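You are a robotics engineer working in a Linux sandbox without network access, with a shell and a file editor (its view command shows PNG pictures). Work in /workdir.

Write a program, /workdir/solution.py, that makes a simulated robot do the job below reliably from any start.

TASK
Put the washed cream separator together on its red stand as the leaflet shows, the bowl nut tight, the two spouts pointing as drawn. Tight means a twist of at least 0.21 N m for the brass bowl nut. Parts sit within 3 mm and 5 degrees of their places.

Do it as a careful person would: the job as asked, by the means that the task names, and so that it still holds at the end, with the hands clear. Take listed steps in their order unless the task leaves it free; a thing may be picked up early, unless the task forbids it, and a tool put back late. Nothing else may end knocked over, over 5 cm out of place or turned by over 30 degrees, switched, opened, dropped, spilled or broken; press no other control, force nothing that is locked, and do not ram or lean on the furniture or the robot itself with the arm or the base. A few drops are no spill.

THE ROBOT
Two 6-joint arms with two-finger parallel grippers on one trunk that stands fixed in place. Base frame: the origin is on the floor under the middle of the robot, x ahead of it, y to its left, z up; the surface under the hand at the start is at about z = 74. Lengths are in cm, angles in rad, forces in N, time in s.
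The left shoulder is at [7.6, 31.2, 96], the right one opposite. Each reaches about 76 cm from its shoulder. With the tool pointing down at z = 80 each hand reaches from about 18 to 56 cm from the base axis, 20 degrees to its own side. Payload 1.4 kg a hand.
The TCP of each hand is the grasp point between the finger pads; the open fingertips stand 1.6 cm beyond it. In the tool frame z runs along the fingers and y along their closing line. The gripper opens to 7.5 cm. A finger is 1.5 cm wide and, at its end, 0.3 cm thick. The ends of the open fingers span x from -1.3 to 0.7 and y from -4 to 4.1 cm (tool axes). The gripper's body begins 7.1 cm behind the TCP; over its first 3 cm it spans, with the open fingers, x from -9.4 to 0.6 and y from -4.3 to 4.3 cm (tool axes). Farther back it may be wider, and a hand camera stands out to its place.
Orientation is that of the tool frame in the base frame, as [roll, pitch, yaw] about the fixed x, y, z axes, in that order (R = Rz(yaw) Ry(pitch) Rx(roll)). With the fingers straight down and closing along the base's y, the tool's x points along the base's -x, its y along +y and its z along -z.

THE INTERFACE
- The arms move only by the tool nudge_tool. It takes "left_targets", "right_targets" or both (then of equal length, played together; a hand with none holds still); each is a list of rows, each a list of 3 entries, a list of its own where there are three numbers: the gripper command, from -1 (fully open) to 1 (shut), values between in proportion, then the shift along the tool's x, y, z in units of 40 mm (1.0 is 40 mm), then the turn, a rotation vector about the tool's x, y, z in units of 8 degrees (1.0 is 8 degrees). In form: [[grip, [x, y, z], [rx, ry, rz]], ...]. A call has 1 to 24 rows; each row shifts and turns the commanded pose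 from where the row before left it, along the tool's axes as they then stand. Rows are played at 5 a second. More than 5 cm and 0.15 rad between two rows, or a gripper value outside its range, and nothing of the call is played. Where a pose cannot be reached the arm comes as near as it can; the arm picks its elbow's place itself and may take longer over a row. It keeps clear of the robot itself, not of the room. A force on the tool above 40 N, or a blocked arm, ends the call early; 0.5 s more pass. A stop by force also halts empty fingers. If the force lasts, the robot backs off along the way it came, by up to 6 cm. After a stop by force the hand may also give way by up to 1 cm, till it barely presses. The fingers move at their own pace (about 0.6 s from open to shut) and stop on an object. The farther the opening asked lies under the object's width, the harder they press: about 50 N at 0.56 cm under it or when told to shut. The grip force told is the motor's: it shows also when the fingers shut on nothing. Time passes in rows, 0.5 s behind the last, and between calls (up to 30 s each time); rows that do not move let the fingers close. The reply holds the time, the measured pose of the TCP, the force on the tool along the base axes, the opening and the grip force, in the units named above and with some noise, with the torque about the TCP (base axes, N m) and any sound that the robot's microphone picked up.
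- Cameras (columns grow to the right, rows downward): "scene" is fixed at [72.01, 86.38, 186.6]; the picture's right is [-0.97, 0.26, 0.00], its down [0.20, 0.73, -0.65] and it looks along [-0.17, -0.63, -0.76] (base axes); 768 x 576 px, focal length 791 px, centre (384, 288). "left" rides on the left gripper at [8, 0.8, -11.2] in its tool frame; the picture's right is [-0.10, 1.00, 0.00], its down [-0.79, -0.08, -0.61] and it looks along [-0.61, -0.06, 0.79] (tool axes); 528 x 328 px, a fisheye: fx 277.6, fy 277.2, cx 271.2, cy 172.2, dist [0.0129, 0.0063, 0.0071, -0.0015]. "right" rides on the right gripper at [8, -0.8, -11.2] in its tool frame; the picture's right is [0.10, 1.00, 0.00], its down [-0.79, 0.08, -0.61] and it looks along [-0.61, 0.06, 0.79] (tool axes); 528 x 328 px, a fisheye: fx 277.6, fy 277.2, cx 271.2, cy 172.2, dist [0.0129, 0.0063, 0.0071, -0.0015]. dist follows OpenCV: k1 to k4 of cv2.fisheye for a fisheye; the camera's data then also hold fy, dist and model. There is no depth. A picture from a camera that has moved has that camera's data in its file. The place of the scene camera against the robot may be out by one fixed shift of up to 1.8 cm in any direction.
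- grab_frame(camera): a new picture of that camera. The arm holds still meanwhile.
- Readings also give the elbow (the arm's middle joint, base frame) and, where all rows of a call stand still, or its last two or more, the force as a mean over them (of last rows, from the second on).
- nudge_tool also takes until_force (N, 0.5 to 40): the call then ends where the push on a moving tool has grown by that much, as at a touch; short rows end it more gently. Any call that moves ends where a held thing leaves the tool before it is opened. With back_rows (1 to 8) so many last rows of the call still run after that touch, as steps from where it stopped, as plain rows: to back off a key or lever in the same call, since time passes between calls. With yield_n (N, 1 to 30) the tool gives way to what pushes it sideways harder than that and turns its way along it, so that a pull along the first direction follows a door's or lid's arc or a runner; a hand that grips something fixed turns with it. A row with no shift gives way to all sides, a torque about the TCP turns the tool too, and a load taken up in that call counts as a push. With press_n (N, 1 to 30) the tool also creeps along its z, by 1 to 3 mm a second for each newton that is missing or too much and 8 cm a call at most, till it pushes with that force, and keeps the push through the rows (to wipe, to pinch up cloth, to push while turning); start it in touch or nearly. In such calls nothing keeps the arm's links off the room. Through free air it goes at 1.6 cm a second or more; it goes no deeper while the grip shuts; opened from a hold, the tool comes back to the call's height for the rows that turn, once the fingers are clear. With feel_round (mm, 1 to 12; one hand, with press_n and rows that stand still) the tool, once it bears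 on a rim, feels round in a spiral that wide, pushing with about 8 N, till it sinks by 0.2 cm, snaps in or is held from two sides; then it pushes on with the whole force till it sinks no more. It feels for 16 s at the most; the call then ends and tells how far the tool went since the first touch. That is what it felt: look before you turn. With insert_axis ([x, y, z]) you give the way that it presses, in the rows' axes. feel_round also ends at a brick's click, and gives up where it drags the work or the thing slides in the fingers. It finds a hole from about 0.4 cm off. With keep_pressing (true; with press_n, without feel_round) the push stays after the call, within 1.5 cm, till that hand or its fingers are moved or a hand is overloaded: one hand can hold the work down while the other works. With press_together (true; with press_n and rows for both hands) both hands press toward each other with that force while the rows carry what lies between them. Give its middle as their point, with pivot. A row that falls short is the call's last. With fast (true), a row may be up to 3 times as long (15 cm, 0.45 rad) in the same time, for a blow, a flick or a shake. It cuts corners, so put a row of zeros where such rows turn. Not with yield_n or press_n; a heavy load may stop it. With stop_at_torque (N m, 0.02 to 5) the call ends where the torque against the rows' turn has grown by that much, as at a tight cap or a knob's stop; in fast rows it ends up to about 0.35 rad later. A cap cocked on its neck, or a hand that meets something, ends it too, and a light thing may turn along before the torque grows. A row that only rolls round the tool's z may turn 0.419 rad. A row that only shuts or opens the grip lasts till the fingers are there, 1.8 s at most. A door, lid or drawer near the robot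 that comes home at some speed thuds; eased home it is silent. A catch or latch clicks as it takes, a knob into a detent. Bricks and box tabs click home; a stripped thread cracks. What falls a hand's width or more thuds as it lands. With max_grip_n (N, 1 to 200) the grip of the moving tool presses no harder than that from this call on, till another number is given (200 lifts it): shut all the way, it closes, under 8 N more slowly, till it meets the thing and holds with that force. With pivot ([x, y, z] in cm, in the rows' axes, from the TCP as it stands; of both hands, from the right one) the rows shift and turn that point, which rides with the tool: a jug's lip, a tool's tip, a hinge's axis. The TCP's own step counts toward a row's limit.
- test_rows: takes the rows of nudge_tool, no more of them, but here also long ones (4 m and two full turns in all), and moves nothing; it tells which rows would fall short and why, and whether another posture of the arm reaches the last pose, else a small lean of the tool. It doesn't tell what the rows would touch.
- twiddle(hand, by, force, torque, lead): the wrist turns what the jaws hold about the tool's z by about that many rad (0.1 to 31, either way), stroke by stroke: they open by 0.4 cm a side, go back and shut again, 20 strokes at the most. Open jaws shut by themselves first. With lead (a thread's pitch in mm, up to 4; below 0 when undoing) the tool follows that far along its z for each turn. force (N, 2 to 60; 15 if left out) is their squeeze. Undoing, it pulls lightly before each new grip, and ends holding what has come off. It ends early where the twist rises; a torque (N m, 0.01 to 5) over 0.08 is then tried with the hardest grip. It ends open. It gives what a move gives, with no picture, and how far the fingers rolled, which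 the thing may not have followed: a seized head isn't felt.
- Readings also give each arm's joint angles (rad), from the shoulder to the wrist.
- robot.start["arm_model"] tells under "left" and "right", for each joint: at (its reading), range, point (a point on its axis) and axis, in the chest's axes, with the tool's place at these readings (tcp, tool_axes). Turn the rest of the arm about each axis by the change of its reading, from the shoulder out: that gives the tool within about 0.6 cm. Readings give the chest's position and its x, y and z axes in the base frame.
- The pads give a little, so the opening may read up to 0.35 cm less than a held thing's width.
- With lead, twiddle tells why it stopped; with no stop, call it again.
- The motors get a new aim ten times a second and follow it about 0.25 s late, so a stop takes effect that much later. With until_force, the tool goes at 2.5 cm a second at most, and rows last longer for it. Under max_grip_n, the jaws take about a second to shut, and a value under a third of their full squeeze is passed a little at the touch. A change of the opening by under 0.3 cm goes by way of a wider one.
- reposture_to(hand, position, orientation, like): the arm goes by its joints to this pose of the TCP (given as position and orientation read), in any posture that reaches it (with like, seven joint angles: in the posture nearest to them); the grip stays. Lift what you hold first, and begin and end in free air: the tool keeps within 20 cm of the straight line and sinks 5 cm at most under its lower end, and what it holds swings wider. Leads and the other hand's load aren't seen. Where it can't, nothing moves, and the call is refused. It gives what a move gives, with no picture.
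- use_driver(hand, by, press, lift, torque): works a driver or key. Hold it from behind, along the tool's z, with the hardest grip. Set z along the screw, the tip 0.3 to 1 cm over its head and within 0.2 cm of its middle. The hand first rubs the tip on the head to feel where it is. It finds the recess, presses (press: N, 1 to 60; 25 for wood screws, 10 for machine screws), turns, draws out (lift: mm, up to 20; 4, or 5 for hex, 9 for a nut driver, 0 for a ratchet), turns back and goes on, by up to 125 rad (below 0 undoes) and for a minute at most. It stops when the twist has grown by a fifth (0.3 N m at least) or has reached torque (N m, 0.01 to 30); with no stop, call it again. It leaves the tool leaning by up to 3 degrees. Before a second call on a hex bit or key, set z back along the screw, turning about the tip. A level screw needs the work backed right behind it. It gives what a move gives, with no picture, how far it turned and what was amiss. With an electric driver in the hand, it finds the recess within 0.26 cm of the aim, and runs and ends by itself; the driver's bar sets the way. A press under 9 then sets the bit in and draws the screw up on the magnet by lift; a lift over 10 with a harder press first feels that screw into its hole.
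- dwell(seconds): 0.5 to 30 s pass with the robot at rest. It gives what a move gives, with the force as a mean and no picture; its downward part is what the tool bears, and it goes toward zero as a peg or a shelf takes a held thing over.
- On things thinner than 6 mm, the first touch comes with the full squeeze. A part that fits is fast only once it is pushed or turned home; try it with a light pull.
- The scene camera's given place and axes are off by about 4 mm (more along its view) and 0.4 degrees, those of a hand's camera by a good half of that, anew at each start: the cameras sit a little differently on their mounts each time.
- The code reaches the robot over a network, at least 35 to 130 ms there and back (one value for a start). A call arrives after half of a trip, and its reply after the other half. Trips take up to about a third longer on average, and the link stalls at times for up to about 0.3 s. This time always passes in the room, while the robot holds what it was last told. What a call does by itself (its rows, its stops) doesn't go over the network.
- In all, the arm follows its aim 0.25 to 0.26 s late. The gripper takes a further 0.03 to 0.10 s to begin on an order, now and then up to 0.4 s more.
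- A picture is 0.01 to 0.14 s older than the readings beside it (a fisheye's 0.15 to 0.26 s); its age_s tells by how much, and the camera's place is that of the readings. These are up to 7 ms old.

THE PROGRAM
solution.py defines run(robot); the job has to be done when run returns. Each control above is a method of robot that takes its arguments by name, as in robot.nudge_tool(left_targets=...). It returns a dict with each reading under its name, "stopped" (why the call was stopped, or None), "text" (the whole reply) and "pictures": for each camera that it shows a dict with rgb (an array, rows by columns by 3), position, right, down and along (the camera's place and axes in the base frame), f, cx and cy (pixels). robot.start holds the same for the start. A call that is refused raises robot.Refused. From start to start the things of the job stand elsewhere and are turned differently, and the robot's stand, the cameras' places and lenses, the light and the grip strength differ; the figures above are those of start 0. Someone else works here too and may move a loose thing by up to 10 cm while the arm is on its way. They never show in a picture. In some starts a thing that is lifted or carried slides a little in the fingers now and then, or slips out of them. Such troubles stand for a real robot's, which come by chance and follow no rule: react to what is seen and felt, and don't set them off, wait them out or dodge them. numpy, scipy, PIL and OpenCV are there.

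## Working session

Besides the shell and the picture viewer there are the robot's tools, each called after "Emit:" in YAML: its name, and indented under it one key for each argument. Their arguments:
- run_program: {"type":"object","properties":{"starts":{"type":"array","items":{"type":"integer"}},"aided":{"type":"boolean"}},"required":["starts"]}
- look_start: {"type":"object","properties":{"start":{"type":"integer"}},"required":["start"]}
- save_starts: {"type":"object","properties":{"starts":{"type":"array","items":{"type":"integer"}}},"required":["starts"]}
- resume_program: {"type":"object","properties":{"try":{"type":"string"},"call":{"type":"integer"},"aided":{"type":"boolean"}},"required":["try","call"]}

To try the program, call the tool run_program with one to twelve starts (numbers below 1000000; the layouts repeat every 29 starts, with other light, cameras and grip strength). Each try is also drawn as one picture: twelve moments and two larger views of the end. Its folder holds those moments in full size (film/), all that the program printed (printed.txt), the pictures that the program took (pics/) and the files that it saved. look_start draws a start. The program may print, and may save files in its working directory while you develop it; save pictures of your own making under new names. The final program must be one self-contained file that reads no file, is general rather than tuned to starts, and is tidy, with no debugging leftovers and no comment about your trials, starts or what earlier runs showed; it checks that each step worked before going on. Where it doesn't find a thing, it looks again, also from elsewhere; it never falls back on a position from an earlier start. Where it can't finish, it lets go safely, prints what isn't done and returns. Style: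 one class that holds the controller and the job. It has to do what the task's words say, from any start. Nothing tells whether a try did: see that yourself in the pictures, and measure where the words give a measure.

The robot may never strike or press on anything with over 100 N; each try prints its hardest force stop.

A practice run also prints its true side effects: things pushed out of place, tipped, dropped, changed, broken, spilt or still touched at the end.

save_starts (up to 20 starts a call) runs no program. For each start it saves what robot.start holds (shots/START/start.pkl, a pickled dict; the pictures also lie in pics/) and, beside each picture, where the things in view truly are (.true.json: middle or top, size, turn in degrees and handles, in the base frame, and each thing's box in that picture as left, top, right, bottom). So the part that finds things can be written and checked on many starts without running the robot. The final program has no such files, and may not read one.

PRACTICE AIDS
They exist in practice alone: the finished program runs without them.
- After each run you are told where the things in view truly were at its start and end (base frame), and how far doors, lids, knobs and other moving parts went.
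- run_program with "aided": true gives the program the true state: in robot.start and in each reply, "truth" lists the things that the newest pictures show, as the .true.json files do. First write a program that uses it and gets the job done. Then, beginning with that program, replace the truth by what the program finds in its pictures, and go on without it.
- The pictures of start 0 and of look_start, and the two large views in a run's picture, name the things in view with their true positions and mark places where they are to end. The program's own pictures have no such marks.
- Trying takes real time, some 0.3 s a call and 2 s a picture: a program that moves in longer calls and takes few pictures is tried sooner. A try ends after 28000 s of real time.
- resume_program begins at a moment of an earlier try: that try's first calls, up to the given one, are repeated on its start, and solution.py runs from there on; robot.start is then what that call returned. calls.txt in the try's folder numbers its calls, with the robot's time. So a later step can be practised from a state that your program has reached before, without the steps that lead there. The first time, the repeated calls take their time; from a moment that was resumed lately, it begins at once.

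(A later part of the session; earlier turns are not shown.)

```bash
cd /workdir; sed -n 251,473p src/c_filter.py; cat src/d_find.py
```

```text
        return twin

    def all_rests(self):
        """The shapes and places of the pegs and rails, whether their parts are still on them or not."""
        return self.rests + [(RESTS[t.kind], np.r_[self.place(t)[:2], TABLE]) for t in self.things if t.resting]

    # ------------------------------------------------------------ learning from pictures

    def behind_arms(self, view, points):
        """Which points are out of the picture, or behind an arm."""
        eye = view.pose[:3, 3]
        hidden = ~in_picture(view, project(view, points))
        lengths = np.linalg.norm(points - eye, axis=1, keepdims=True)
        for hand, (tool, width) in view.hands.items():
            if hand == view.camera:
                to_tool = inverse(tool)
                hidden |= behind_gripper(width, transform(to_tool, points), transform(to_tool, eye)[0])
            else:
                centres, radii = view.spheres[hand]
                along = (points - eye) / lengths @ (centres - eye).T
                aside = ((centres - eye) ** 2).sum(1) - along ** 2
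                hidden |= ((aside < (radii + 0.3) ** 2) & (along > 0) & (along < lengths)).any(1)
        return hidden

    def hidden(self, view, points, but):
        """Which points are out of sight, not counting what this thing hides."""
        eye = view.pose[:3, 3]
        hidden, rays = self.behind_arms(view, points), unit(points - eye)
        for other in self.things:
            if other is not but:
                frame = self.thing_pose(other)
                middle = transform(frame, other.shape.height / 2 * UP)[0] - eye
                size = np.hypot(other.shape.radius, other.shape.height / 2)
                near = ~hidden & (middle @ middle - (rays @ middle) ** 2 < size ** 2)
                if near.any():
                    back = inverse(frame)
                    hidden[near] = behind_turned(other.shape, transform(back, points[near]), transform(back, eye)[0])
        return hidden

    def tracer(self, view, thing):
        """A function that gives the visible outline of this thing at a pose."""
        def trace(frame):
            eye = transform(inverse(frame), view.pose[:3, 3])[0]
            points, directions = turned_outline(thing.shape, eye, 3 * np.linalg.norm(eye) / view.focal[0])
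            points, directions = transform(frame, points), directions @ frame[:3, :3].T
            seen = ~self.hidden(view, points, thing) & ((points[:, 2] > TABLE + 4.2) | (thing.kind != "plug"))
            return points[seen], directions[seen]
        return trace

    def absorb(self, view, fit, slopes, spread):
        """Updates the filter from a fit whose guess depended on the state by slopes and had this covariance."""
        gain = self.spread @ slopes.T @ np.linalg.inv(spread)
        self.state = self.state + gain @ fit.step
        self.spread = self.spread - gain @ (spread - fit.covariance) @ gain.T
        self.locate(view)

    def locate(self, view):
        """Sets where the camera and the arms were when the picture was taken."""
        view.pose = self.camera_pose(view)
        view.hands = {hand: (self.tool(hand, reading), width) for hand, (reading, width) in view.readings.items()}
        view.spheres = {hand: arm_spheres(hand, *view.hands[hand])[:2] for hand in HANDS}

    def camera_slopes(self, view, point):
        """How a body at this point seems to shift and turn in the view as the state changes."""
        errors = self.state[STATE[view.camera]]
        moves = step_between(view.pose, self.camera_pose(view, errors + 1e-4 * np.eye(len(errors)))) / 1e-4
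        moves[:, :3] += np.cross(moves[:, 3:], point - view.pose[:3, 3])
        slopes = np.zeros((6, len(self.state)))
        slopes[:, STATE[view.camera]] = -moves.T
        return slopes

    def measure(self, view, thing):
        """Fits a thing's outline near where it is believed to be; None if too little shows or is known."""
        frame, hand = self.thing_pose(thing), self.holder(thing)
        slopes = self.camera_slopes(view, frame[:3, 3])
        if hand:
            errors = self.state[STATE[hand]] + 1e-4 * np.eye(len(ARM_SPREAD))
            nudged = self.tool(hand, errors=errors) @ self.hold(hand, errors)
            slopes[:, STATE[hand]] += step_between(frame, nudged).T / 1e-4
        else:
            slopes[:3, thing.slot] = np.eye(3)
        away = frame[:3, 3] - view.pose[:3, 3]
        depth = 0.01 * away @ away / view.focal[0] / np.sqrt(thing.shape.radius) + 0.002
        noise = np.diag(np.r_[[0.015 + 0.2 * np.linalg.norm(away) / view.focal[0]] * 3,
                              [0.5 * DEG + thing.wobble] * 2, 0.5 * DEG] ** 2)
        noise[:3, :3] += np.outer(unit(away), unit(away)) * (4 * depth) ** 2
        spread = slopes @ self.spread @ slopes.T + noise
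        across = np.cross(np.eye(3), unit(away))
        doubt = np.sqrt(np.linalg.eigvalsh(across @ spread[:3, :3] @ across.T)[-1])
        if doubt > 0.5 * thing.shape.radius + 0.3 and thing.kind != "stand" and hand != view.camera:
            return None
        fit = fit_outline(view, self.tracer(view, thing), frame, spread)
        if fit is None or fit.points < 30 + 30 * min(doubt, 2):
            return None
        fit.slopes, fit.prior, fit.good = slopes, spread, fit.score > 0.28 + 0.05 * min(doubt, 1) and fit.surprise < 25
        return fit

    def sight(self, view, thing):
        """Looks for a thing where it is believed to be; True if it is there, None if out of sight."""
        fit = view.fits[thing.slot.start] = self.measure(view, thing)
        if fit and fit.good:
            self.absorb(view, fit, fit.slopes, fit.prior)
        return fit and bool(fit.good)

    def sight_mark(self, view, thing):
        """Measures which way a thing's label or pipe points; True if it shows."""
        frame, eye = self.thing_pose(thing), view.pose[:3, 3]

        def marks(frames):
            eyes = transform(inverse(frames), eye)[:, 0]
            mark = mark_outline(thing.kind, eyes)
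            points, _, on, beside = transform(frames, mark)
            hidden = behind_turned(thing.shape, mark[0].reshape(-1, 3), np.repeat(eyes, mark.shape[2], 0))
            shown = ~(hidden | self.hidden(view, points.reshape(-1, 3), thing)).reshape(len(frames), -1)
            return points, mark[1] @ np.swapaxes(frames[:, :3, :3], 1, 2), on, beside, shown

        def trace(frame):
            points, directions, _, _, shown = marks(frame[None])
            return points[shown], directions[shown]

        turns = wrap(np.arange(240) * 1.5 * DEG)
        frames = frame @ pose(axes=spin(turns[:, None] * UP))
        points, directions, on, beside, shown = marks(frames)
        pixels, normals, _ = outline_in(view, points.reshape(-1, 3), directions.reshape(-1, 3))
        colours = colour_map(view, "brass" if thing.kind == "yellow spout" else "white")
        merits = (edge_strength(view, pixels, normals).reshape(shown.shape)
                  + 0.6 * (sample(colours, project(view, on)) - sample(colours, project(view, beside))))
        merits = (merits * shown).mean(1)
        expected = np.abs(turns) < 3 * thing.yaw_doubt + 4 * DEG
        if shown[0].mean() > 0.7 and merits.max() > merits[expected].max() + 0.25:
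            thing.yaw_doubt, expected = np.pi, True
        best = np.argmax(merits * expected)
        spread = np.diag(np.r_[[0.04] * 3, 0.4 * DEG, 0.4 * DEG, 3 * DEG] ** 2)
        fit = merits[best] > 0.6 and fit_outline(view, trace, frames[best], spread)
        if not fit or fit.score < 0.35:
            return False
        turn, doubt = wrap(azimuth(fit.pose[:3, 0]) - azimuth(frame[:3, 0])), fit.covariance[5, 5] + (0.6 * DEG) ** 2
        gain = thing.yaw_doubt ** 2 / (thing.yaw_doubt ** 2 + doubt)
        thing.yaw, thing.yaw_doubt = thing.yaw + gain * turn, max(np.sqrt(gain * doubt), 0.5 * DEG)
        if self.holder(thing):
            self.arms[self.holder(thing)].grasp @= pose(axes=spin(gain * turn * UP))
        return True

    def sight_held(self, view):
        """Measures how the held part lies in the fingers, even if it has slid or swung; True if it is seen there."""
        hand, held = view.camera, self.arms[view.camera].held
        state, spread, best = self.state, self.spread, Record(merit=0, fit=None, state=self.state, spread=self.spread)
        way = self.arms[hand].way
        sinks = np.arange(0, min(2.1, held.shape.height - way.floor if way.floor > 0 else 0.1))
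        guesses = [(0, 0, 0.5)] + [(sink, swing, 2) for swing in (0, -16, 16, -34, 34) for sink in sinks]
        for sink, swing, looseness in guesses:
            self.state, self.spread = state.copy(), spread.copy()
            self.state[STATE[hand]][SLIDE] += np.r_[-sink * self.tool(hand)[2, :3], 0, swing * DEG, 0]
            self.fade(hand, SLIDE, 1, looseness * SLIDE_SPREAD)
            fit = self.measure(view, held)
            merit = (fit.score - 0.2 - 0.04 * (looseness + sink)) * np.sqrt(fit.points) if fit and fit.good else 0
            if merit > best.merit:
                best = Record(merit=merit, fit=fit, state=self.state, spread=self.spread)
            if merit and fit.score > 0.45 + 0.05 * looseness:
                break
        self.state, self.spread, view.fits[held.slot.start] = best.state, best.spread, best.fit
        if best.fit:
            self.absorb(view, best.fit, best.fit.slopes, best.fit.prior)
        return bool(best.fit)

    def find_fingers(self, view):
        """Learns from the fingers in the picture how the camera sits on its hand."""
        hand = view.camera
        tool = self.tool(hand)
        points, directions = finger_outline(self.width(hand))
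        slopes = self.camera_slopes(view, tool[:3, 3])
        slopes[:, :STATE[hand].start + MOUNT.start] = slopes[:, STATE[hand].start + MOUNT.stop:] = 0
        spread = slopes @ self.spread @ slopes.T + np.diag(np.r_[[0.02] * 3, [0.3 * DEG] * 3] ** 2)
        fit = fit_outline(view, lambda frame: (transform(frame, points), directions @ frame[:3, :3].T), tool, spread)
        if fit.score > 0.3:
            self.absorb(view, fit, slopes, spread)

    def take_view(self, camera, picture=None):
        """Takes a picture; an arm's slack is the less known the farther it has moved."""
        view = make_view(picture or self.robot.grab_frame(camera=camera)["pictures"][camera])
        view.camera = camera
        view.readings = {hand: (self.reading(hand), self.width(hand)) for hand in HANDS}
        if camera in HANDS:
            arm = self.arms[camera]
            moved = step_between(arm.looked_from, self.reading(camera))
            arm.looked_from = self.reading(camera)
            kept = np.exp(-np.linalg.norm(moved[:3]) / 25 - np.linalg.norm(moved[3:]) - 0.02)
            self.fade(camera, SLACK, kept, np.sqrt(1 - kept ** 2) * ARM_SPREAD[SLACK])
        self.locate(view)
        return view

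    def examine(self, view, things):
        """Measures the places of these things, and again if that has shifted the camera far."""
        spread = self.spread
        for _ in range(3):
            self.spread = spread
            self.locate(view)
            before = view.pose
            for thing in sorted(things, key=lambda t: (t.kind != "stand", -t.shape.radius)):
                if np.linalg.norm(self.thing_pose(thing)[:3, 3] - view.pose[:3, 3]) < view.focal[0] / 3.6:
                    view.found[thing.slot.start] = self.sight(view, thing)
            if np.linalg.norm(step_between(before, view.pose)[3:]) < 1.2 * DEG:
                break
        for thing in things:
            if seen(view, thing) and thing.kind in ("stand", *PIPES):
                self.sight_mark(view, thing)

    def look(self, camera, also=()):
        """Takes a picture and learns from it where arm, held part and the things in view are.

        The inner parts of the bowl look too much alike to serve as landmarks, unless they are asked for.
        """
        view = self.take_view(camera)
        held = self.arms[camera].held if camera in HANDS else None
        if held:
            view.found[held.slot.start] = self.sight_held(view)
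        elif camera in HANDS and self.width(camera) > 7.3:
            self.find_fingers(view)
        self.examine(view, [thing for thing in self.things if thing is not held
                            and not (thing.fitted and thing.kind in INNER_PARTS and thing not in also)])
        if held and held.kind in PIPES and seen(view, held):
            self.sight_mark(view, held)
        return view

    # ------------------------------------------------------------ finding things

    def discover(self, view, kind, place):
        """Adds a thing that this view shows at this place; it shares the doubt about that camera."""
        self.locate(view)
        thing = self.add_thing(kind, place, (0.4, 0.4, 0.03))
        ray = place - view.pose[:3, 3]
        slopes = (np.outer(ray / ray[2], UP) - np.eye(3)) @ self.camera_slopes(view, place)[:3]
        slopes[:, thing.slot] = np.eye(3)
        self.spread[thing.slot] = slopes @ self.spread
        self.spread[:, thing.slot] = self.spread @ slopes.T
        return thing

    def agreement(self, views, source, kind, place):
        """How much all the views that show this place look like a thing of this kind standing there."""
        shape, total, weight = SHAPES[kind], 0.2, 0.5
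        nearby = place + np.mgrid[-0.6:0.7:0.15, -0.6:0.7:0.15, :1].reshape(3, -1).T
        for view in views:
            if view is source or (any(view.found.values()) and any(source.found.values())):
                shown = 1 - self.hidden(view, place + surface_points(shape, 30) + 0.1 * UP, None).mean()
                sharpness = view.focal[0] / np.linalg.norm(place - view.pose[:3, 3])
                share = np.clip(4 * shown - 2.4, 0, 1) * np.clip(sharpness / 2 - 1.4, 0, 1)
                if share > 0:
                    total += share * likeness(view, colour_map(view, LOOKS[kind].colour), shape, nearby).max()
                    weight += share
        return total / weight

    def is_free(self, kind, near, places):
        free = level_gap(places, places if near is None else near) < 16
        for other in self.standing():
            free &= level_gap(places, self.place(other)) > SHAPES[kind].radius + other.shape.radius - 0.6
        return free

    def missing(self, kind):
        return NEEDED[kind] - len(self.named(kind))

    def search(self, views, kinds=LOOKS, least=0.58, near=None):
        """Adds the missing things that these views show, anywhere or within reach of a shove from near."""
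        finds = []
        for view in views:
            for other in views:
                self.locate(other)
            for kind in filter(self.missing, kinds):
                for foot in {LOOKS[kind].foot} if near is None else {LOOKS[kind].foot, 0}:
                    places = likely_places(view, kind, foot, partial(self.is_free, kind, near))
                    finds += [(self.agreement(views, view, kind, find.place), kind, view, find.place)
                              for find in places[:2 * self.missing(kind) + 3] if find.merit > least]
            # Plain cases are settled at once; doubtful ones wait for all the views.
            sure = least if view is views[-1] else 0.76
            for merit, kind, source, place in sorted(finds, key=lambda find: -find[0]):
                if merit > sure and self.missing(kind) and self.is_free(kind, near, place):
                    thing = self.discover(source, kind, place)
                    for other in sorted(views, key=lambda other: other is not source):
                        self.examine(other, [thing])

    def note_bare_table(self, view):
        pixels = project(view, SPOTS)
        green = sample(colour_map(view, "table"), pixels[None])[0] > 0.5
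        self.bare_table |= green & ~self.behind_arms(view, SPOTS)

    def look_round(self, lookouts):
        """Pictures from each hand, at these swings from the stand's direction, tilts and stand-offs."""
        views = []
        for hand in HANDS:
            stands = [self.place(stand) for stand in self.named("stand")] or [np.array([48.0, 0, TABLE])]
            way = stands[0] - arm_base(hand)
            for swing, tilt, standoff in lookouts:
                swing = max(azimuth(way) * SIDE[hand] + swing * DEG, -65 * DEG)
                goal = self.around(hand, swing, np.clip(np.hypot(*way[:2]) - standoff, 27, 45), 101, tilt * DEG)
                if self.risk(hand, goal[None], 7.5)[0] < 0.9:
                    self.travel(hand, goal, rest=3)
                    views.append(self.look(hand))
            self.park(hand)
        return views

    def survey(self):
        """Finds the stand and the parts."""
        views = [self.take_view("scene", self.robot.start["pictures"]["scene"])]
        for hand in HANDS:
            self.park(hand)
        views.append(self.look("scene"))
        self.search(views, ["stand"])
        self.search(views, ["chamber", "yellow spout", "float"], least=0.7)
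        views += self.look_round(LOOKOUTS[0])
        self.search(views)
        for view in views:
            self.note_bare_table(view)
        self.loose("stand")

    def find_again(self, view, thing):
        """Searches for a thing that this view missed, and for any neighbours that went with it."""
        views, near = [view, self.look("scene")], self.place(thing).copy()
        for other in self.standing():
            sightings = [seen(each, other) for each in views]
            if other is thing or (False in sightings and True not in sightings and not other.fitted):
                self.forget(other)
        self.search(views, near=near)

    def approach(self, point, standoff=12):
        """Points the hand that gets there best at a place, so that its camera sees it from close by."""
        standoffs = standoff + np.array([0, 8, 16])[:, None, None]
        tools = pose(point, tool_axes(BEARINGS[:, None], TILTS[:13:2])) @ pose(-standoffs[..., None] * UP)
        wishes = 0.05 * standoffs + 0.4 * TILTS[:13:2]
        costs = np.array([penalty(self.risk(hand, tools, 7.5, carrying=None, alone=True)) + wishes
                          + 0.3 * wrap(bearing_of(tools) - azimuth(point - arm_base(hand))) ** 2
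                          + 0.01 * level_gap(self.tool(hand)[:3, 3], point) for hand in HANDS])
        side, *best = np.unravel_index(costs.argmin(), costs.shape)
        hand = HANDS[side]
        self.park(OTHER[hand])
        self.arms[hand].grip = -1.0
        self.travel(hand, tools[tuple(best)], rest=3)
        return hand

    def look_near(self, place):
        """Searches for missing things round a place."""
        for hand in HANDS:
            self.park(hand)
        self.search([self.look("scene"), self.look(self.approach(place, 22))], near=place)

    def loose(self, kind):
        """The things of this kind that are still to be fitted; looks from elsewhere until there is one."""
        for lookouts in (None, *LOOKOUTS):
            if lookouts:
                self.search(self.look_round(lookouts) + [self.look("scene")], least=0.5)
            if self.waiting(kind):
                return self.waiting(kind)
        raise Unfinished(f"the {kind} is nowhere to be seen")
```

```bash
cd /workdir; cat src/e_plan.py src/f_motion.py
```

```text
    # ------------------------------------------------------------ planning

    def gaps(self, points, but=None, table=True):
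        """How far points are from the things, their rests and the table."""
        gaps = points[..., 2] - (TABLE if table else 0)
        standing = [thing for thing in self.standing() if thing is not but]
        solids = [(thing.shape, self.thing_pose(thing)) for thing in standing]
        solids += [(shape, pose(place)) for shape, place in self.all_rests()]
        for shape, frame in solids:
            middle = transform(frame, shape.height / 2 * UP)[0]
            near = ((points - middle) ** 2).sum(-1) < (np.hypot(shape.radius, shape.height / 2) + 7) ** 2
            gaps[near] = np.minimum(gaps[near], gap_to(shape, transform(inverse(frame), points[near])))
        for thing in standing:
            if thing.kind in PIPES:
                axis, radius = PIPES[thing.kind]
                gaps = np.minimum(gaps, distances(points, transform(self.thing_pose(thing), axis)).min(-1) - radius)
        return gaps

    def risk(self, hand, tools, opening, carrying=False, alone=False):
        """How close each pose comes to the arm's limits or to an obstacle: 0 is well clear, 1 just passable."""
        joints, spare = self.joints(hand, tools, rounds=4)
        margin = np.minimum(joints - JOINT_LOW, JOINT_HIGH - joints).min(-1)
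        risk = np.max([closeness(margin, 0.05, 0.3), closeness(joints[..., 2], 0.33, 0.8),
                       closeness(spare, 0.4, 3)], 0)
        reachable = risk < 2
        tools, arm, other = tools[reachable], self.arms[hand], OTHER[hand]
        centres, radii, is_finger = arm_spheres(hand, tools, opening)
        least, ample = np.where(is_finger, 0.03, 0.5), np.where(is_finger, 0.4, 2.0)
        if carrying is not False:
            least, ample = least + 0.4, ample + 2.5
        if carrying:
            load = transform(tools @ self.hold(hand), outer_points(arm.held.kind))
            centres = np.concatenate([centres, load], -2)
            radii, least, ample = (np.pad(v, (0, load.shape[-2]), constant_values=fill)
                                   for v, fill in ((radii, 0.2), (least, 0.4), (ample, 3)))
        outside = np.linalg.norm(np.maximum(np.maximum(PLATFORM[0] - centres, centres - PLATFORM[1]), 0), axis=-1)
        own_root = level_gap(transform(tools, np.array([8, 0, -11.6]))[..., 0, :], arm_base(hand))
        terms = [closeness(self.gaps(centres) - radii, least, ample).max(-1, initial=0),
                 closeness(outside - radii, 0, 2).max(-1, initial=0), closeness(own_root, 9, 13), risk[reachable]]
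        if not alone:
            terms.append(crowding(centres, radii, arm_spheres(other, self.tool(other), self.width(other))))
        risk[reachable] = np.max(terms, 0)
        return risk

    def target(self, step, spot=None):
        """Where a step's part is to go: onto its carrier, or for the time being onto a spot of the table."""
        stand = self.named("stand")[0]
        target = Record(**vars(step), step=step, spot=spot, carrier=(self.named(step.onto) or [stand])[0],
                        yaw=None if step.turn is None else stand.yaw + step.turn)
        if spot is not None:
            target.seat, target.drop = spot[2] - TABLE, max(0.1, step.drop)
            target.gates = (max(RESTS[step.kind].height if step.kind in RESTS else 0, target.seat + 1),)
            target.carrier, target.yaw, target.snug = None, None, False
        target.heights = TABLE + np.array([target.seat + target.drop, target.gates[0] + 2])
        return target

    def centre(self, target):
        """The middle of a target. Stacked parts have play, which is used to keep them over the stand."""
        if target.carrier and target.kind in STACKED_PARTS:
            return (self.place(target.carrier) + self.place(self.named("stand")[0])) / 2
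        return self.place(target.carrier) if target.carrier else target.spot

    def station_cost(self, hand, centre, heights, turns, grips, opening):
        """What it costs to have a part at these heights over centre, for each of its turns and each grip."""
        places = np.array([(*centre[:2], height) for height in heights])
        tools = pose(places[:, None, None], spin(turns[:, None] * UP)[:, None]) @ grips
        risk = self.risk(hand, tools, opening, alone=True).max(0)
        askew = wrap(bearing_of(tools[0]) - azimuth(centre - arm_base(hand)))
        return penalty(risk) + 0.08 * askew ** 2

    def plan(self, thing, target):
        """The best hand and grip with which to take a thing to a target, and which way the hand then points."""
        place, best = self.place(thing), Record(cost=np.inf)
        turn = 0.0 if target.yaw is None else target.yaw - thing.yaw
        left_to_turn = np.abs(wrap(BEARINGS - BEARINGS[:, None]))[..., None] * (target.yaw is not None)
        for short in (0.0, 1.0, 2.0, 3.0):
            for hand, way in product(HANDS, GRIPS[thing.kind]):
                if short > way.wall / 2.5 + 0.1 or level_gap(place, arm_base(hand)) > 82:
                    continue
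                grips = grip_poses(way)
                rise = max(lift_for(thing), thing.shape.height - way.floor + 1)
                taking = self.station_cost(hand, place, place[2] + np.array([0, rise]), BEARINGS,
                                           grip_poses(way, short), way.opening)
                putting = self.station_cost(hand, self.centre(target), target.heights, BEARINGS + turn, grips,
                                            way.opening)
                for failure in self.failures:
                    if (failure.thing.kind, failure.hand) == (thing.kind, hand):
                        taking += 0.4 * (np.abs(wrap(BEARINGS - failure.bearing)) < 15 * DEG)[:, None]
                tilts = np.resize(TILTS, len(grips))
                costs = (taking[:, None] + putting + 0.4 * (tilts - 30 * DEG) ** 2 + 1.5 * (tilts > way.steepest)
                         + 0.5 * short + way.dislike + 0.5 * (left_to_turn > 0.01) + 0.6 * left_to_turn)
                bearing, _, index = np.unravel_index(costs.argmin(), costs.shape)
                if costs.min() < best.cost:
                    best = Record(cost=costs.min(), hand=hand, thing=thing, way=way, bearing=BEARINGS[bearing],
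                                  approach=grip_poses(way, short)[index], grip=grips[index])
            if best.cost < 2:
                break
        return best

    def free_spots(self, thing):
        """Spots of bare table with room for this thing and the fingers, the handiest first."""
        self.note_bare_table(self.look("scene"))
        bare = np.pad(self.bare_table.reshape(SPOT_GRID).astype(np.uint8), 1)
        room = cv2.distanceTransform(bare, cv2.DIST_L2, 0)[1:-1, 1:-1].ravel() - thing.shape.radius
        span = np.hypot(*outer_points(thing.kind)[:, :2].T).max()
        clearance = np.min([self.gaps(SPOTS + height * UP, thing, table=False) for height in (1, 4)], 0) - span
        reach = np.array([np.abs(level_gap(SPOTS, arm_base(hand)) - 42) for hand in HANDS])
        costs = reach.min(0) + 0.2 * reach.max(0) - 2 * np.minimum(clearance, 6)
        spots = []
        for index in np.argsort(costs):
            if room[index] > 1 and clearance[index] > 1.5 and all(level_gap(SPOTS[index], s) > 8 for s in spots):
                spots.append(SPOTS[index])
        return spots[:10]

    def plan_relay(self, thing, step, later, spots):
        """The best of these spots to take a thing to first; later is the scene when its turn comes."""
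        best = Record(cost=np.inf)
        for spot in spots:
            twin, target = later.imagined(), self.target(step, spot)
            twin.assume(twin.same(thing), target)
            onward = twin.plan(twin.same(thing), twin.target(step)).cost
            if onward < AWKWARD:
                plan = self.plan(thing, target)
                if plan.cost + onward < best.cost:
                    best = Record(cost=plan.cost + onward, plan=plan, target=target)
        return best

    def best_yaw(self, hand, target):
        """The yaw at which the part, as it lies in the fingers, is best put down, and what that costs."""
        arm = self.arms[hand]
        offsets = np.arange(-180, 180, 5) * DEG
        costs = self.station_cost(hand, self.centre(target), target.heights, offsets + (target.yaw or 0),
                                  inverse(self.hold(hand))[None], arm.way.opening)[:, 0]
        wishes = (target.yaw is not None) * (0.8 * (np.abs(offsets) > 0.01) + 0.6 * np.abs(offsets))
        best = np.argmin(costs + wishes)
        return offsets[best] + (target.yaw or 0), costs[best]

    def plan_turning(self, base, nut):
        """The best way for one hand to steady the bowl by its flange while the other turns the nut in strokes."""
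        best, way, turns = Record(cost=np.inf), GRIPS["nut"][0], spin(BEARINGS[:, None] * UP)[:, None]
        grips = grip_poses(way)[::2]
        for short, hand in product((0.0, 0.7, 1.4, 2.1), HANDS):
            if best.cost < 3 + short and hand == HANDS[0]:
                break
            holds = pose(self.place(base), turns) @ grip_poses(FLANGE_GRIP, short)[-2:]
            holding = self.risk(OTHER[hand], np.array([holds, holds @ pose(-5 * UP)]), 7.5, alone=True).max(0)
            tools = pose(np.r_[self.place(base)[:2], TABLE + NUT_HOME], turns) @ grips
            turning = self.risk(hand, np.array([tools, raised(tools, 3)]), way.opening, alone=True).max(0)
            centres, radii, _ = arm_spheres(hand, tools[turning < 1.2], way.opening)
            for hold, risk in zip(holds[holding < 1.5], holding[holding < 1.5]):
                if penalty(risk) + 1.5 * short > best.cost:
                    continue
                risks = turning.copy()
                near = crowding(centres, radii, arm_spheres(OTHER[hand], hold, 7.5))
                risks[turning < 1.2] = np.maximum(turning[turning < 1.2], near)
                for steps in range(2, 13):
                    worst = np.max([np.roll(risks, k, 0) for k in range(steps + 1)], 0)
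                    costs = penalty(risk) + 1.5 * short + 2 * penalty(worst) + 12 / steps
                    start, index = np.unravel_index(costs.argmin(), costs.shape)
                    if costs.min() < best.cost:
                        best = Record(cost=costs.min(), hand=hand, hold=pose(-self.place(base)) @ hold,
                                      grip=grips[index], start=BEARINGS[start], stroke=BEARINGS[steps])
        return best

    def route(self, hand, start, goal):
        """The legs of the safest short way between two poses, and its highest risk."""
        base, top = arm_base(hand), max(start[2, 3], goal[2, 3])

        def drawn_in(end, height, back):
            out = (end[:3, 3] - base) * [1, 1, 0]
            back = np.clip(np.linalg.norm(out) - 30, 0, back)
            return pose((height - end[2, 3]) * UP - back * unit(out)) @ end

        routes = []
        for rise, back, manner in product((0, 3, 6, 10, 15), (0, 5, 12, 25, 99), ("slant", "upright", "low")):
            first, last = (drawn_in(end, rise + (min(top, max(end[2, 3], 98)) if manner == "low" else top), back)
                           for end in (start, goal))
            over_start, over_goal = (drawn_in(end, top + rise if manner == "upright" else end[2, 3], 0)
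                                     for end in (start, goal))
            middle = sweep(hand, first, last) if back == 99 else line(first, last)
            legs = [line(start, over_start), line(over_start, first), middle, line(last, over_goal), line(over_goal, goal)]
            routes.append([leg for leg in legs if leg_length(leg) > 0.01] or [middle])
        best = Record(cost=np.inf)
        for legs in sorted(routes, key=lambda legs: sum(map(leg_length, legs))):
            lengths = np.array([leg_length(leg) for leg in legs])
            if 0.05 * lengths.sum() > best.cost:
                break
            risks = self.risk(hand, np.array(legs), self.width(hand), carrying=self.arms[hand].held and True)
            cost = lengths @ (0.05 + penalty(risks).mean(1))
            if cost < best.cost:
                best = Record(cost=cost, legs=legs, risk=risks.max())
        return best

    # ------------------------------------------------------------ moving

    def play(self, hand, rows, **guards):
        """Plays rows; True if all of them ran."""
        arm = self.arms[hand]
        for first in range(0, len(rows), 24):
            try:
                self.readings = self.robot.nudge_tool(**{hand + "_targets": rows[first:first + 24]}, **guards)
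            except self.robot.Refused as refusal:
                raise Unfinished(f"a move was refused ({refusal})") from refusal
            short = any(words in self.readings["text"] for words in ("out of reach", "would meet"))
            if self.readings["stopped"] or short:
                arm.aim, arm.lead = self.reading(hand), np.zeros(6)
                if arm.held and "left the tool" in self.readings["text"]:
                    raise Mishap(f"the {arm.held.kind} has slipped out of the fingers")
                return False
        return True

    def move(self, hand, *legs, pace=3.0, rest=1, lead="none", **guards):
        """Takes the tool along these legs at pace cm a row; a single pose is reached in a straight line.

        The soft arm trails its command. lead says how far the command is to stay ahead of it:
        "none", "same" as in the last move, or "now" for as far as it is at present.
        """
        arm = self.arms[hand]
        start, rows = self.tool(hand, arm.aim), []
        if lead != "same":
            arm.lead = step_between(self.tool(hand), start) * (lead == "now")
        for leg in legs:
            path = line(start, stepped(leg, arm.lead)) if leg.ndim == 2 else stepped(leg, arm.lead)
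            steps = step_between(path[:-1], path[1:])
            offsets = joints_for(hand, path)[0] - self.joints(hand, path)[0]
            # The arm's error follows a change of posture slowly, so such a change gets more rows.
            effort = np.max([np.abs(np.diff(offsets, axis=0)).max(1) / 0.016,
                             np.linalg.norm(steps[:, :3], axis=1) / pace,
                             np.linalg.norm(steps[:, 3:], axis=1) / 0.12 + 1e-4], 0)
            effort = np.r_[0, np.cumsum(effort)]
            marks = np.interp(np.linspace(0, effort[-1], int(effort[-1] + 2))[1:], effort, np.arange(len(path)))
            index = np.minimum(marks.astype(int), len(steps) - 1)
            poses = stepped(path[index], (marks - index)[:, None] * steps[index])
            for aim in arm_chain(hand, self.joints(hand, poses)[0])[0]:
                row = step_between(np.eye(4), inverse(arm.aim) @ aim)
                parts = int(max(np.linalg.norm(row[:3]) / 4.8, np.linalg.norm(row[3:]) / 0.145)) + 1
                for aim in stepped(arm.aim, np.linspace(0, 1, parts + 1)[1:, None] * step_between(arm.aim, aim)):
                    row = step_between(np.eye(4), inverse(arm.aim) @ aim)
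                    rows.append([arm.grip, (row[:3] / 4).tolist(), (row[3:] / (8 * DEG)).tolist()])
                    arm.aim = aim
            start = path[-1]
        return self.play(hand, rows + [[arm.grip, [0, 0, 0], [0, 0, 0]]] * rest, **guards)

    def miss(self, hand, goal):
        return step_between(self.tool(hand), goal)

    def settle(self, hand, goal, tolerance=0.07, rounds=4):
        """Corrects the tool's pose until it is this close to the goal, unless that makes it worse."""
        before = np.inf
        for _ in range(rounds):
            miss = np.linalg.norm(self.miss(hand, goal) * [1, 1, 0.5, 4, 4, 2])
            if miss < tolerance or miss > 1.5 * before + 0.3:
                return
            self.move(hand, goal, pace=0.5, lead="now")
            before = miss

    def push(self, hand, shift, **guards):
        """Shifts the command by a little, wherever the tool is."""
        arm = self.arms[hand]
        row = [arm.grip, (shift @ arm.aim[:3, :3] / 12).tolist(), [0, 0, 0]]
        arm.aim = pose(shift) @ arm.aim
        self.play(hand, [row] * 3, **guards)

    def travel(self, hand, goal, rest=2):
        """Takes the tool round all known obstacles to the goal."""
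        for _ in range(3):
            if self.move(hand, *self.route(hand, self.tool(hand, self.arms[hand].aim), goal).legs, rest=rest):
                return
            if self.readings["stopped"]:
                break
        raise Mishap(f"the {hand} arm stopped on its way")

    def open_to(self, hand, width):
        self.arms[hand].grip = float(np.clip(1 - width / 3.75, -1, 1))
        self.play(hand, [[self.arms[hand].grip, [0, 0, 0], [0, 0, 0]]])

    def shut(self, hand, force):
        self.arms[hand].grip = 1.0
        self.play(hand, [[1.0, [0, 0, 0], [0, 0, 0]]] * 2, max_grip_n=force)

    def around(self, hand, swing, reach, height, tilt):
        """A tool pose in the arm's own plane; swing counts outward from straight ahead."""
        place = arm_base(hand) * [1, 1, 0] + reach * heading(swing * SIDE[hand]) + height * UP
        return pose(place, tool_axes(swing * SIDE[hand], tilt))

    def park(self, hand):
        goal = self.around(hand, 65 * DEG, 26, 100, 8 * DEG)
        if np.linalg.norm(self.miss(hand, goal)[:3]) > 4:
            self.arms[hand].grip = -1.0
            self.travel(hand, goal)
```

```bash
cd /workdir; cat src/g_job.py
```

```text
    # ------------------------------------------------------------ picking up

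    def pick(self, plan):
        """Takes a part as planned and lifts it clear."""
        hand, thing, way, arm = plan.hand, plan.thing, plan.way, self.arms[plan.hand]
        clear, yaw = thing.shape.height - way.floor, thing.yaw

        def grasp(height=0.0):
            return pose(self.place(thing) + height * UP, spin(plan.bearing * UP)) @ plan.approach

        self.park(OTHER[hand])
        arm.grip = 1 - way.opening / 3.75
        for _ in range(3):
            self.travel(hand, grasp(clear + 2), rest=3)
            view = self.look(hand)
            if not (seen(view, thing) or thing.fitted):
                self.find_again(view, thing)
                raise Mishap(f"the {thing.kind} is not where it was")
            if abs(wrap(thing.yaw - yaw)) > 8 * DEG:
                raise Mishap(f"the {thing.kind} points another way than it seemed")
            if np.linalg.norm(self.miss(hand, grasp(clear + 2))[:3]) < 1.2:
                break
        self.move(hand, grasp(clear + 0.4), pace=0.8, lead="now")
        self.settle(hand, grasp(clear + 0.4), tolerance=0.15)
        arrived = self.move(hand, grasp(), pace=0.6, lead="now", until_force=16)
        if arrived:
            self.settle(hand, grasp(), tolerance=0.12, rounds=2)
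            self.shut(hand, way.force)
        if not arrived or abs(self.width(hand) - way.width) > 0.5:
            self.open_to(hand, way.opening)
            self.move(hand, grasp(clear + 2), pace=1)
            self.doubt(thing, 0.6, 0.1)
            raise Mishap(f"the fingers missed the {thing.kind}")
        lift = lift_for(thing)
        if not thing.fitted:
            thing.home = self.place(thing).copy()
        self.take_up(hand, thing, way, inverse(plan.grip) @ pose(axes=spin((thing.yaw - plan.bearing) * UP)))
        self.move(hand, raised(self.tool(hand), lift), pace=0.8, rest=3, lead="now")
        self.check_hold(hand)
        if not way.wall and self.thing_pose(thing)[2, 3] < (self.tool(hand) @ arm.grasp)[2, 3] - 1:
            raise Mishap(f"the {thing.kind} has slid down in the fingers")

    def take_up(self, hand, thing, way, grasp):
        """Notes that the hand now holds this thing, about like this."""
        arm = self.arms[hand]
        arm.held, arm.way, arm.grasp = thing, way, grasp
        self.fade(hand, SLIDE, 0, SLIDE_SPREAD)
        self.assume(thing, None)
        thing.yaw_doubt += 8 * DEG

    def holds(self, hand):
        """Measures how the part lies in the fingers, large ones also from afar; False if it is gone."""
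        arm = self.arms[hand]
        if self.width(hand) < arm.way.width - 1:
            return False
        sightings = [seen(self.look(hand), arm.held)]
        if arm.held.kind in LARGE_PARTS or not sightings[0]:
            sightings.append(seen(self.look("scene"), arm.held))
        arm.hold_seen = any(sightings)
        return arm.hold_seen or not arm.way.wall

    def check_hold(self, hand):
        if not self.holds(hand):
            raise Mishap(f"the {self.arms[hand].held.kind} has slipped out of the fingers")

    # ------------------------------------------------------------ putting down

    def lower(self, hand, target, aside):
        """Lowers the held part onto its target, passing each narrow place with care; True if it got there."""
        arm = self.arms[hand]
        yaw, floor = self.best_yaw(hand, target)[0], target.seat + target.drop

        def goal(height, offset=np.zeros(3)):
            place = np.r_[self.centre(target)[:2] + aside, TABLE + height] + offset
            return pose(place, spin(yaw * UP)) @ inverse(self.hold(hand))

        for _ in range(3):
            self.travel(hand, goal(target.gates[0] + 2), rest=3)
            self.check_hold(hand)
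            if np.linalg.norm(self.miss(hand, goal(target.gates[0] + 2)) * [1, 1, 0.7, 6, 6, 6]) < 1.3:
                break
        if target.carrier and not arm.hold_seen:
            raise Mishap(f"it cannot be seen how the {target.kind} lies in the fingers")
        for gate in target.gates:
            self.move(hand, goal(gate + 0.5), pace=0.5, rest=3, lead="now", until_force=18)
            if gate == target.gates[0]:
                self.check_hold(hand)
            self.settle(hand, goal(gate + 0.35))
        for _ in range(2):
            free = (self.move(hand, goal(floor + 0.3), pace=0.4, rest=2, lead="now", until_force=18)
                    and self.miss(hand, goal(floor + 0.3))[2] > -0.3)
            self.move(hand, goal(floor - 0.1), pace=0.3, rest=3, lead="now" if free else "same", until_force=18)
            if target.snug or self.miss(hand, goal(floor))[2] < -0.25:
                turns = np.linspace(0, 6 * np.pi, 37)
                spiral = 0.22 * np.sin(turns / 6)[:, None] * heading(turns)
                self.move(hand, goal(floor - 0.1, spiral), pace=0.12, rest=3, lead="same", until_force=18)
            felt = self.thing_pose(arm.held)[2, 3]
            for thing in self.things:
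                self.doubt(thing, 0.08 * bool(thing.fitted and thing.kind in STACKED_PARTS))
            self.check_hold(hand)
            frame = self.thing_pose(arm.held)
            height = max(frame[2, 3], felt - 0.15) - TABLE
            if height < floor + 0.3 and lean(frame) < 8 * DEG:
                self.settle(hand, goal(floor), tolerance=0.1, rounds=3 * (target.kind in LARGE_PARTS))
                return True
            if height > target.gates[-1] - 0.1:
                break
            self.move(hand, goal(height), pace=0.3)
        return False

    def let_go(self, hand, target):
        """Opens the fingers, and takes the part to stand at its target."""
        arm = self.arms[hand]
        thing = arm.held
        thing.yaw, thing.yaw_doubt = azimuth(self.thing_pose(thing)[:3, 0]), thing.yaw_doubt + 2 * DEG
        self.open_to(hand, arm.way.opening)
        arm.held = None
        self.assume(thing, target)

    def misfit(self, thing, hand):
        """How far from its seat a fitted part is seen, with 1 as the most that will do; None if it is not seen."""
        step, stand = thing.fitted, self.named("stand")[0]
        self.set_place(thing, self.place(thing), (0.15, 0.15, 0.3), stand)
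        thing.wobble = 4 * DEG
        views = [self.look(hand, [thing])]
        if thing.kind in LARGE_PARTS or not seen(views[0], thing):
            views.append(self.look("scene", [thing]))
        views = [view for view in views if seen(view, thing)]
        thing.wobble = 0.0
        if not views:
            return None
        leaning = min(lean(view.fits[thing.slot.start].pose) for view in views)
        for view in views:
            self.examine(view, [thing] if leaning < 3 * DEG and thing.kind in STACKED_PARTS else [])
        aside = level_gap(self.place(thing), self.centre(self.target(step)))
        return max(leaning / step.sway, (self.place(thing)[2] - self.place(stand)[2] - step.seat) / 0.3,
                   aside / (0.22 if thing.kind in STACKED_PARTS else 0.45))

    def inspect(self, thing, hand, tolerance):
        """Notes whether a fitted part is seen to sit right; one without play is then known to be just there."""
        misfit = self.misfit(thing, hand)
        if misfit is not None:
            if misfit < tolerance and thing.kind not in STACKED_PARTS:
                self.assume(thing, self.target(thing.fitted))
            thing.seated = bool(misfit < tolerance)

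    def confirm(self, thing):
        """Whether a fitted part sits right. One not yet seen is looked at from afar, and searched for if it is gone."""
        for standoff in (12, 20):
            if thing.seated is None:
                self.inspect(thing, self.approach(self.place(thing) + thing.shape.height / 2 * UP, standoff), 1.3)
        if thing.seated is None:
            self.forget(thing)
            self.look_near(np.r_[self.place(thing)[:2], TABLE])
            raise Mishap(f"the {thing.kind} is not seen in its seat")
        return thing.seated

    def put(self, hand, target):
        """Brings the held part to its target and lets go; where it is caught, it tries a little to each side."""
        arm = self.arms[hand]
        thing = arm.held
        for tries, aside in enumerate(((0, 0), (0, 0), (0.15, 0), (-0.15, 0), (0, 0.15), (0, -0.15))):
            if self.lower(hand, target, aside):
                self.let_go(hand, target)
                if thing.fitted:
                    self.inspect(thing, hand, 1 + 0.2 * tries)
                if thing.seated is not False:
                    return self.withdraw(hand, thing, target)
                self.shut(hand, arm.way.force)
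                self.take_up(hand, thing, arm.way, self.hold(hand))
            rise = TABLE + target.gates[0] + 2 - self.thing_pose(thing)[2, 3]
            self.move(hand, raised(self.tool(hand), rise), pace=0.8)
        raise Mishap(f"the {thing.kind} does not go in")

    def withdraw(self, hand, thing, target):
        """Raises the open hand clear of the part that it has put down."""
        top = TABLE + max(target.gates[0], target.seat + thing.shape.height)
        tips = transform(self.tool(hand), FINGERTIP)[0, 2]
        self.move(hand, raised(self.tool(hand), top + 1.5 - tips), pace=1, rest=3, lead="now")

    def set_down(self, hand, step):
        """Puts the held part out of the hand: back on its rest, or on a free spot of the table."""
        thing = self.arms[hand].held
        spots = [] if thing.kind in RESTS else self.free_spots(thing)
        targets = [self.target(step, spot) for spot in spots or [thing.home]]
        self.put(hand, min(targets, key=lambda target: self.best_yaw(hand, target)[1]))

    def recover(self, step):
        """Frees the hands after a mishap, and looks for a part that has been lost."""
        for hand in HANDS:
            thing = self.arms[hand].held
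            if thing and self.holds(hand):
                self.set_down(hand, step)
            elif thing:
                last, target = self.thing_pose(thing)[:3, 3], self.target(step)
                self.let_go(hand, target)
                self.move(hand, raised(self.tool(hand), 3), pace=1)
                if level_gap(last, self.centre(target)) > 2:
                    self.forget(thing)
                    self.look_near(np.r_[last[:2], TABLE])

    # ------------------------------------------------------------ the bowl nut

    def steady_bowl(self, hand, base, hold):
        """Grips the bowl by the flange of its base, so that it cannot spin on the stand."""
        def grasp(back=0.0):
            return pose(self.place(base)) @ hold @ pose(-back * UP)

        self.arms[hand].grip = -1.0
        self.travel(hand, grasp(6), rest=3)
        self.look(hand)
        self.move(hand, grasp(3.5), pace=0.8, rest=3, lead="now")
        self.look(hand)
        self.settle(hand, grasp(3.5), tolerance=0.1)
        if self.move(hand, grasp(), pace=0.6, lead="now", until_force=18):
            self.settle(hand, grasp(), tolerance=0.15, rounds=1)
        self.shut(hand, FLANGE_GRIP.force)
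        if abs(self.width(hand) - FLANGE_GRIP.width) > 0.6:
            raise Mishap("the fingers missed the bowl's flange")
        self.push(hand, -0.5 * UP, until_force=15)

    def screw(self, plan, base, nut):
        """Turns the nut stroke by stroke until it is down and has taken the twist twice running."""
        hand, way, stops, higher = plan.hand, GRIPS["nut"][0], 0, 0.0

        def home():
            return self.place(base)[2] - base.fitted.seat + NUT_HOME

        def on_nut(shares, height=0.0):
            """The tool along a stroke, which also brings the nut over the middle of the base."""
            shares = np.asarray(shares, float)[..., None]
            place = self.place(nut) + shares * (self.place(base) - self.place(nut)) * [1, 1, 0]
            return pose(place + (height + higher) * UP, spin((plan.start - shares * plan.stroke) * UP)) @ plan.grip

        self.arms[hand].grip = 1 - way.opening / 3.75
        self.travel(hand, on_nut(0, 3), rest=3)
        self.look(hand)
        self.move(hand, on_nut(0), pace=0.6, lead="now", until_force=18)
        for _ in range(int(11 * 2 * np.pi / plan.stroke)):
            self.settle(hand, on_nut(0), tolerance=0.12, rounds=2)
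            self.shut(hand, NUT_GRIP)
            if not -0.4 < self.width(hand) - way.width < 0.7 or higher > 0.5:
                raise Mishap("the fingers missed the nut")
            if self.width(hand) > way.width + 0.2:  # they are on the hood's neck
                self.open_to(hand, way.opening)
                higher += 0.15
                continue
            self.move(hand, on_nut(np.linspace(0, 1, 13), -0.2), rest=2, lead="now", stop_at_torque=NUT_TWIST)
            twisted = "torque" in (self.readings["stopped"] or "")
            done = wrap(plan.start - bearing_of(self.tool(hand))) / plan.stroke
            self.open_to(hand, way.opening)
            height = max(self.place(nut)[2] - NUT_PITCH * done * plan.stroke / (2 * np.pi), home())
            self.set_place(nut, np.r_[self.place(base)[:2], height], (0.2, 0.2, 0.03), base)
            self.move(hand, on_nut(np.linspace(done, 0, 13)), rest=3)
            self.look(hand)
            stops = stops + 1 if twisted and self.place(nut)[2] < home() + 0.4 else 0
            if stops == 2:
                return
        raise Mishap("the nut does not come tight")

    def tighten(self):
        """Screws the nut down with one hand while the other steadies the bowl."""
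        bowl = base, _, _, nut = [self.named(kind)[0] for kind in ("base", "ring", "hood", "nut")]
        for _ in range(3):
            plan = self.plan_turning(base, nut)
            turner, steadier = plan.hand, OTHER[plan.hand]
            self.park(turner)
            try:
                self.steady_bowl(steadier, base, plan.hold)
                for thing in bowl:
                    thing.wobble = 2 * DEG
                return self.screw(plan, base, nut)
            except Mishap as mishap:
                print(f"Trying again: {mishap}.")
            finally:
                self.open_to(turner, 6)
                self.move(turner, raised(self.tool(turner), 3), pace=1)
                self.park(turner)
                self.push(steadier, 0.5 * UP)
                self.open_to(steadier, 7.5)
                self.move(steadier, self.tool(steadier) @ pose(-6 * UP), pace=0.8, lead="now")
                for thing in bowl:
                    thing.wobble = 0.0
        raise Unfinished("the bowl nut could not be tightened")

    # ------------------------------------------------------------ the job

    def carry(self, plan, target):
        if plan.cost > IMPOSSIBLE:
            raise Mishap(f"no hand can reach the {target.kind}")
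        try:
            self.pick(plan)
        except Mishap:
            self.failures.append(plan)
            raise
        self.put(plan.hand, target)

    def fetch_early(self):
        """Moves the parts to a better place that the growing separator would bar the way to."""
        later = self.imagined()
        for step in LEAFLET:
            for thing in later.waiting(step.kind)[:1]:
                cost = later.plan(thing, later.target(step)).cost
                spots = self.free_spots(self.same(thing)) if cost > AWKWARD else []
                relay = self.plan_relay(self.same(thing), step, later, spots)
                if relay.cost < cost - 1:
                    try:
                        self.carry(relay.plan, relay.target)
                    except Mishap as mishap:
                        print(f"Left for later: {mishap}.")
                        self.recover(step)
                later.assume(thing, later.target(step))

    def pointing_error(self, thing):
        """How far a fitted part's pipe is from the way that the leaflet shows."""
        if thing.fitted.turn is None:
            return 0.0
        stand = self.named("stand")[0]
        for marked in (stand, thing):
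            for lookout in range(3):
                if marked.yaw_doubt > DEG:
                    self.look(self.approach(self.place(marked) + 4 * UP, 10 + 5 * lookout))
        if max(stand.yaw_doubt, thing.yaw_doubt) > 20 * DEG:
            raise Unfinished(f"it cannot be seen which way the {thing.kind} has to point")
        return abs(wrap(thing.yaw - stand.yaw - thing.fitted.turn))

    def fit(self, step):
        """Carries out one step of the leaflet, and again as long as the result is not right."""
        for tries in range(9):
            try:
                self.recover(step)
                placed = [thing for thing in self.things if thing.fitted == step]
                if placed and self.confirm(placed[0]) and self.pointing_error(placed[0]) < (1.8 + 0.3 * tries) * DEG:
                    return
                thing, target = (placed or self.loose(step.kind))[0], self.target(step)
                plan = self.plan(thing, target)
                spots = self.free_spots(thing) if plan.cost > AWKWARD and not placed else []
                relay = self.plan_relay(thing, step, self, spots)
                if relay.cost < plan.cost - 1:
                    plan, target = relay.plan, relay.target
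                self.carry(plan, target)
            except Mishap as mishap:
                print(f"Trying again: {mishap}.")
        raise Unfinished(f"the {step.kind} could not be fitted")

    def stand_down(self, step):
        """Puts down what is still held and takes both hands clear."""
        for action in (partial(self.recover, step), *(partial(self.park, hand) for hand in HANDS)):
            try:
                action()
            except (Mishap, Unfinished) as trouble:
                print(f"While clearing away: {trouble}.")

    def run(self):
        steps = list(LEAFLET)
        try:
            self.survey()
            self.fetch_early()
            while steps:
                self.fit(steps[0])
                if steps[0].kind == "nut":
                    self.tighten()
                steps.pop(0)
            print("The cream separator is put together.")
        except (Mishap, Unfinished) as trouble:
            print(f"Stopped: {trouble}. Not done: {', '.join(step.kind for step in steps)}.")
        self.stand_down((steps or LEAFLET)[0])
```

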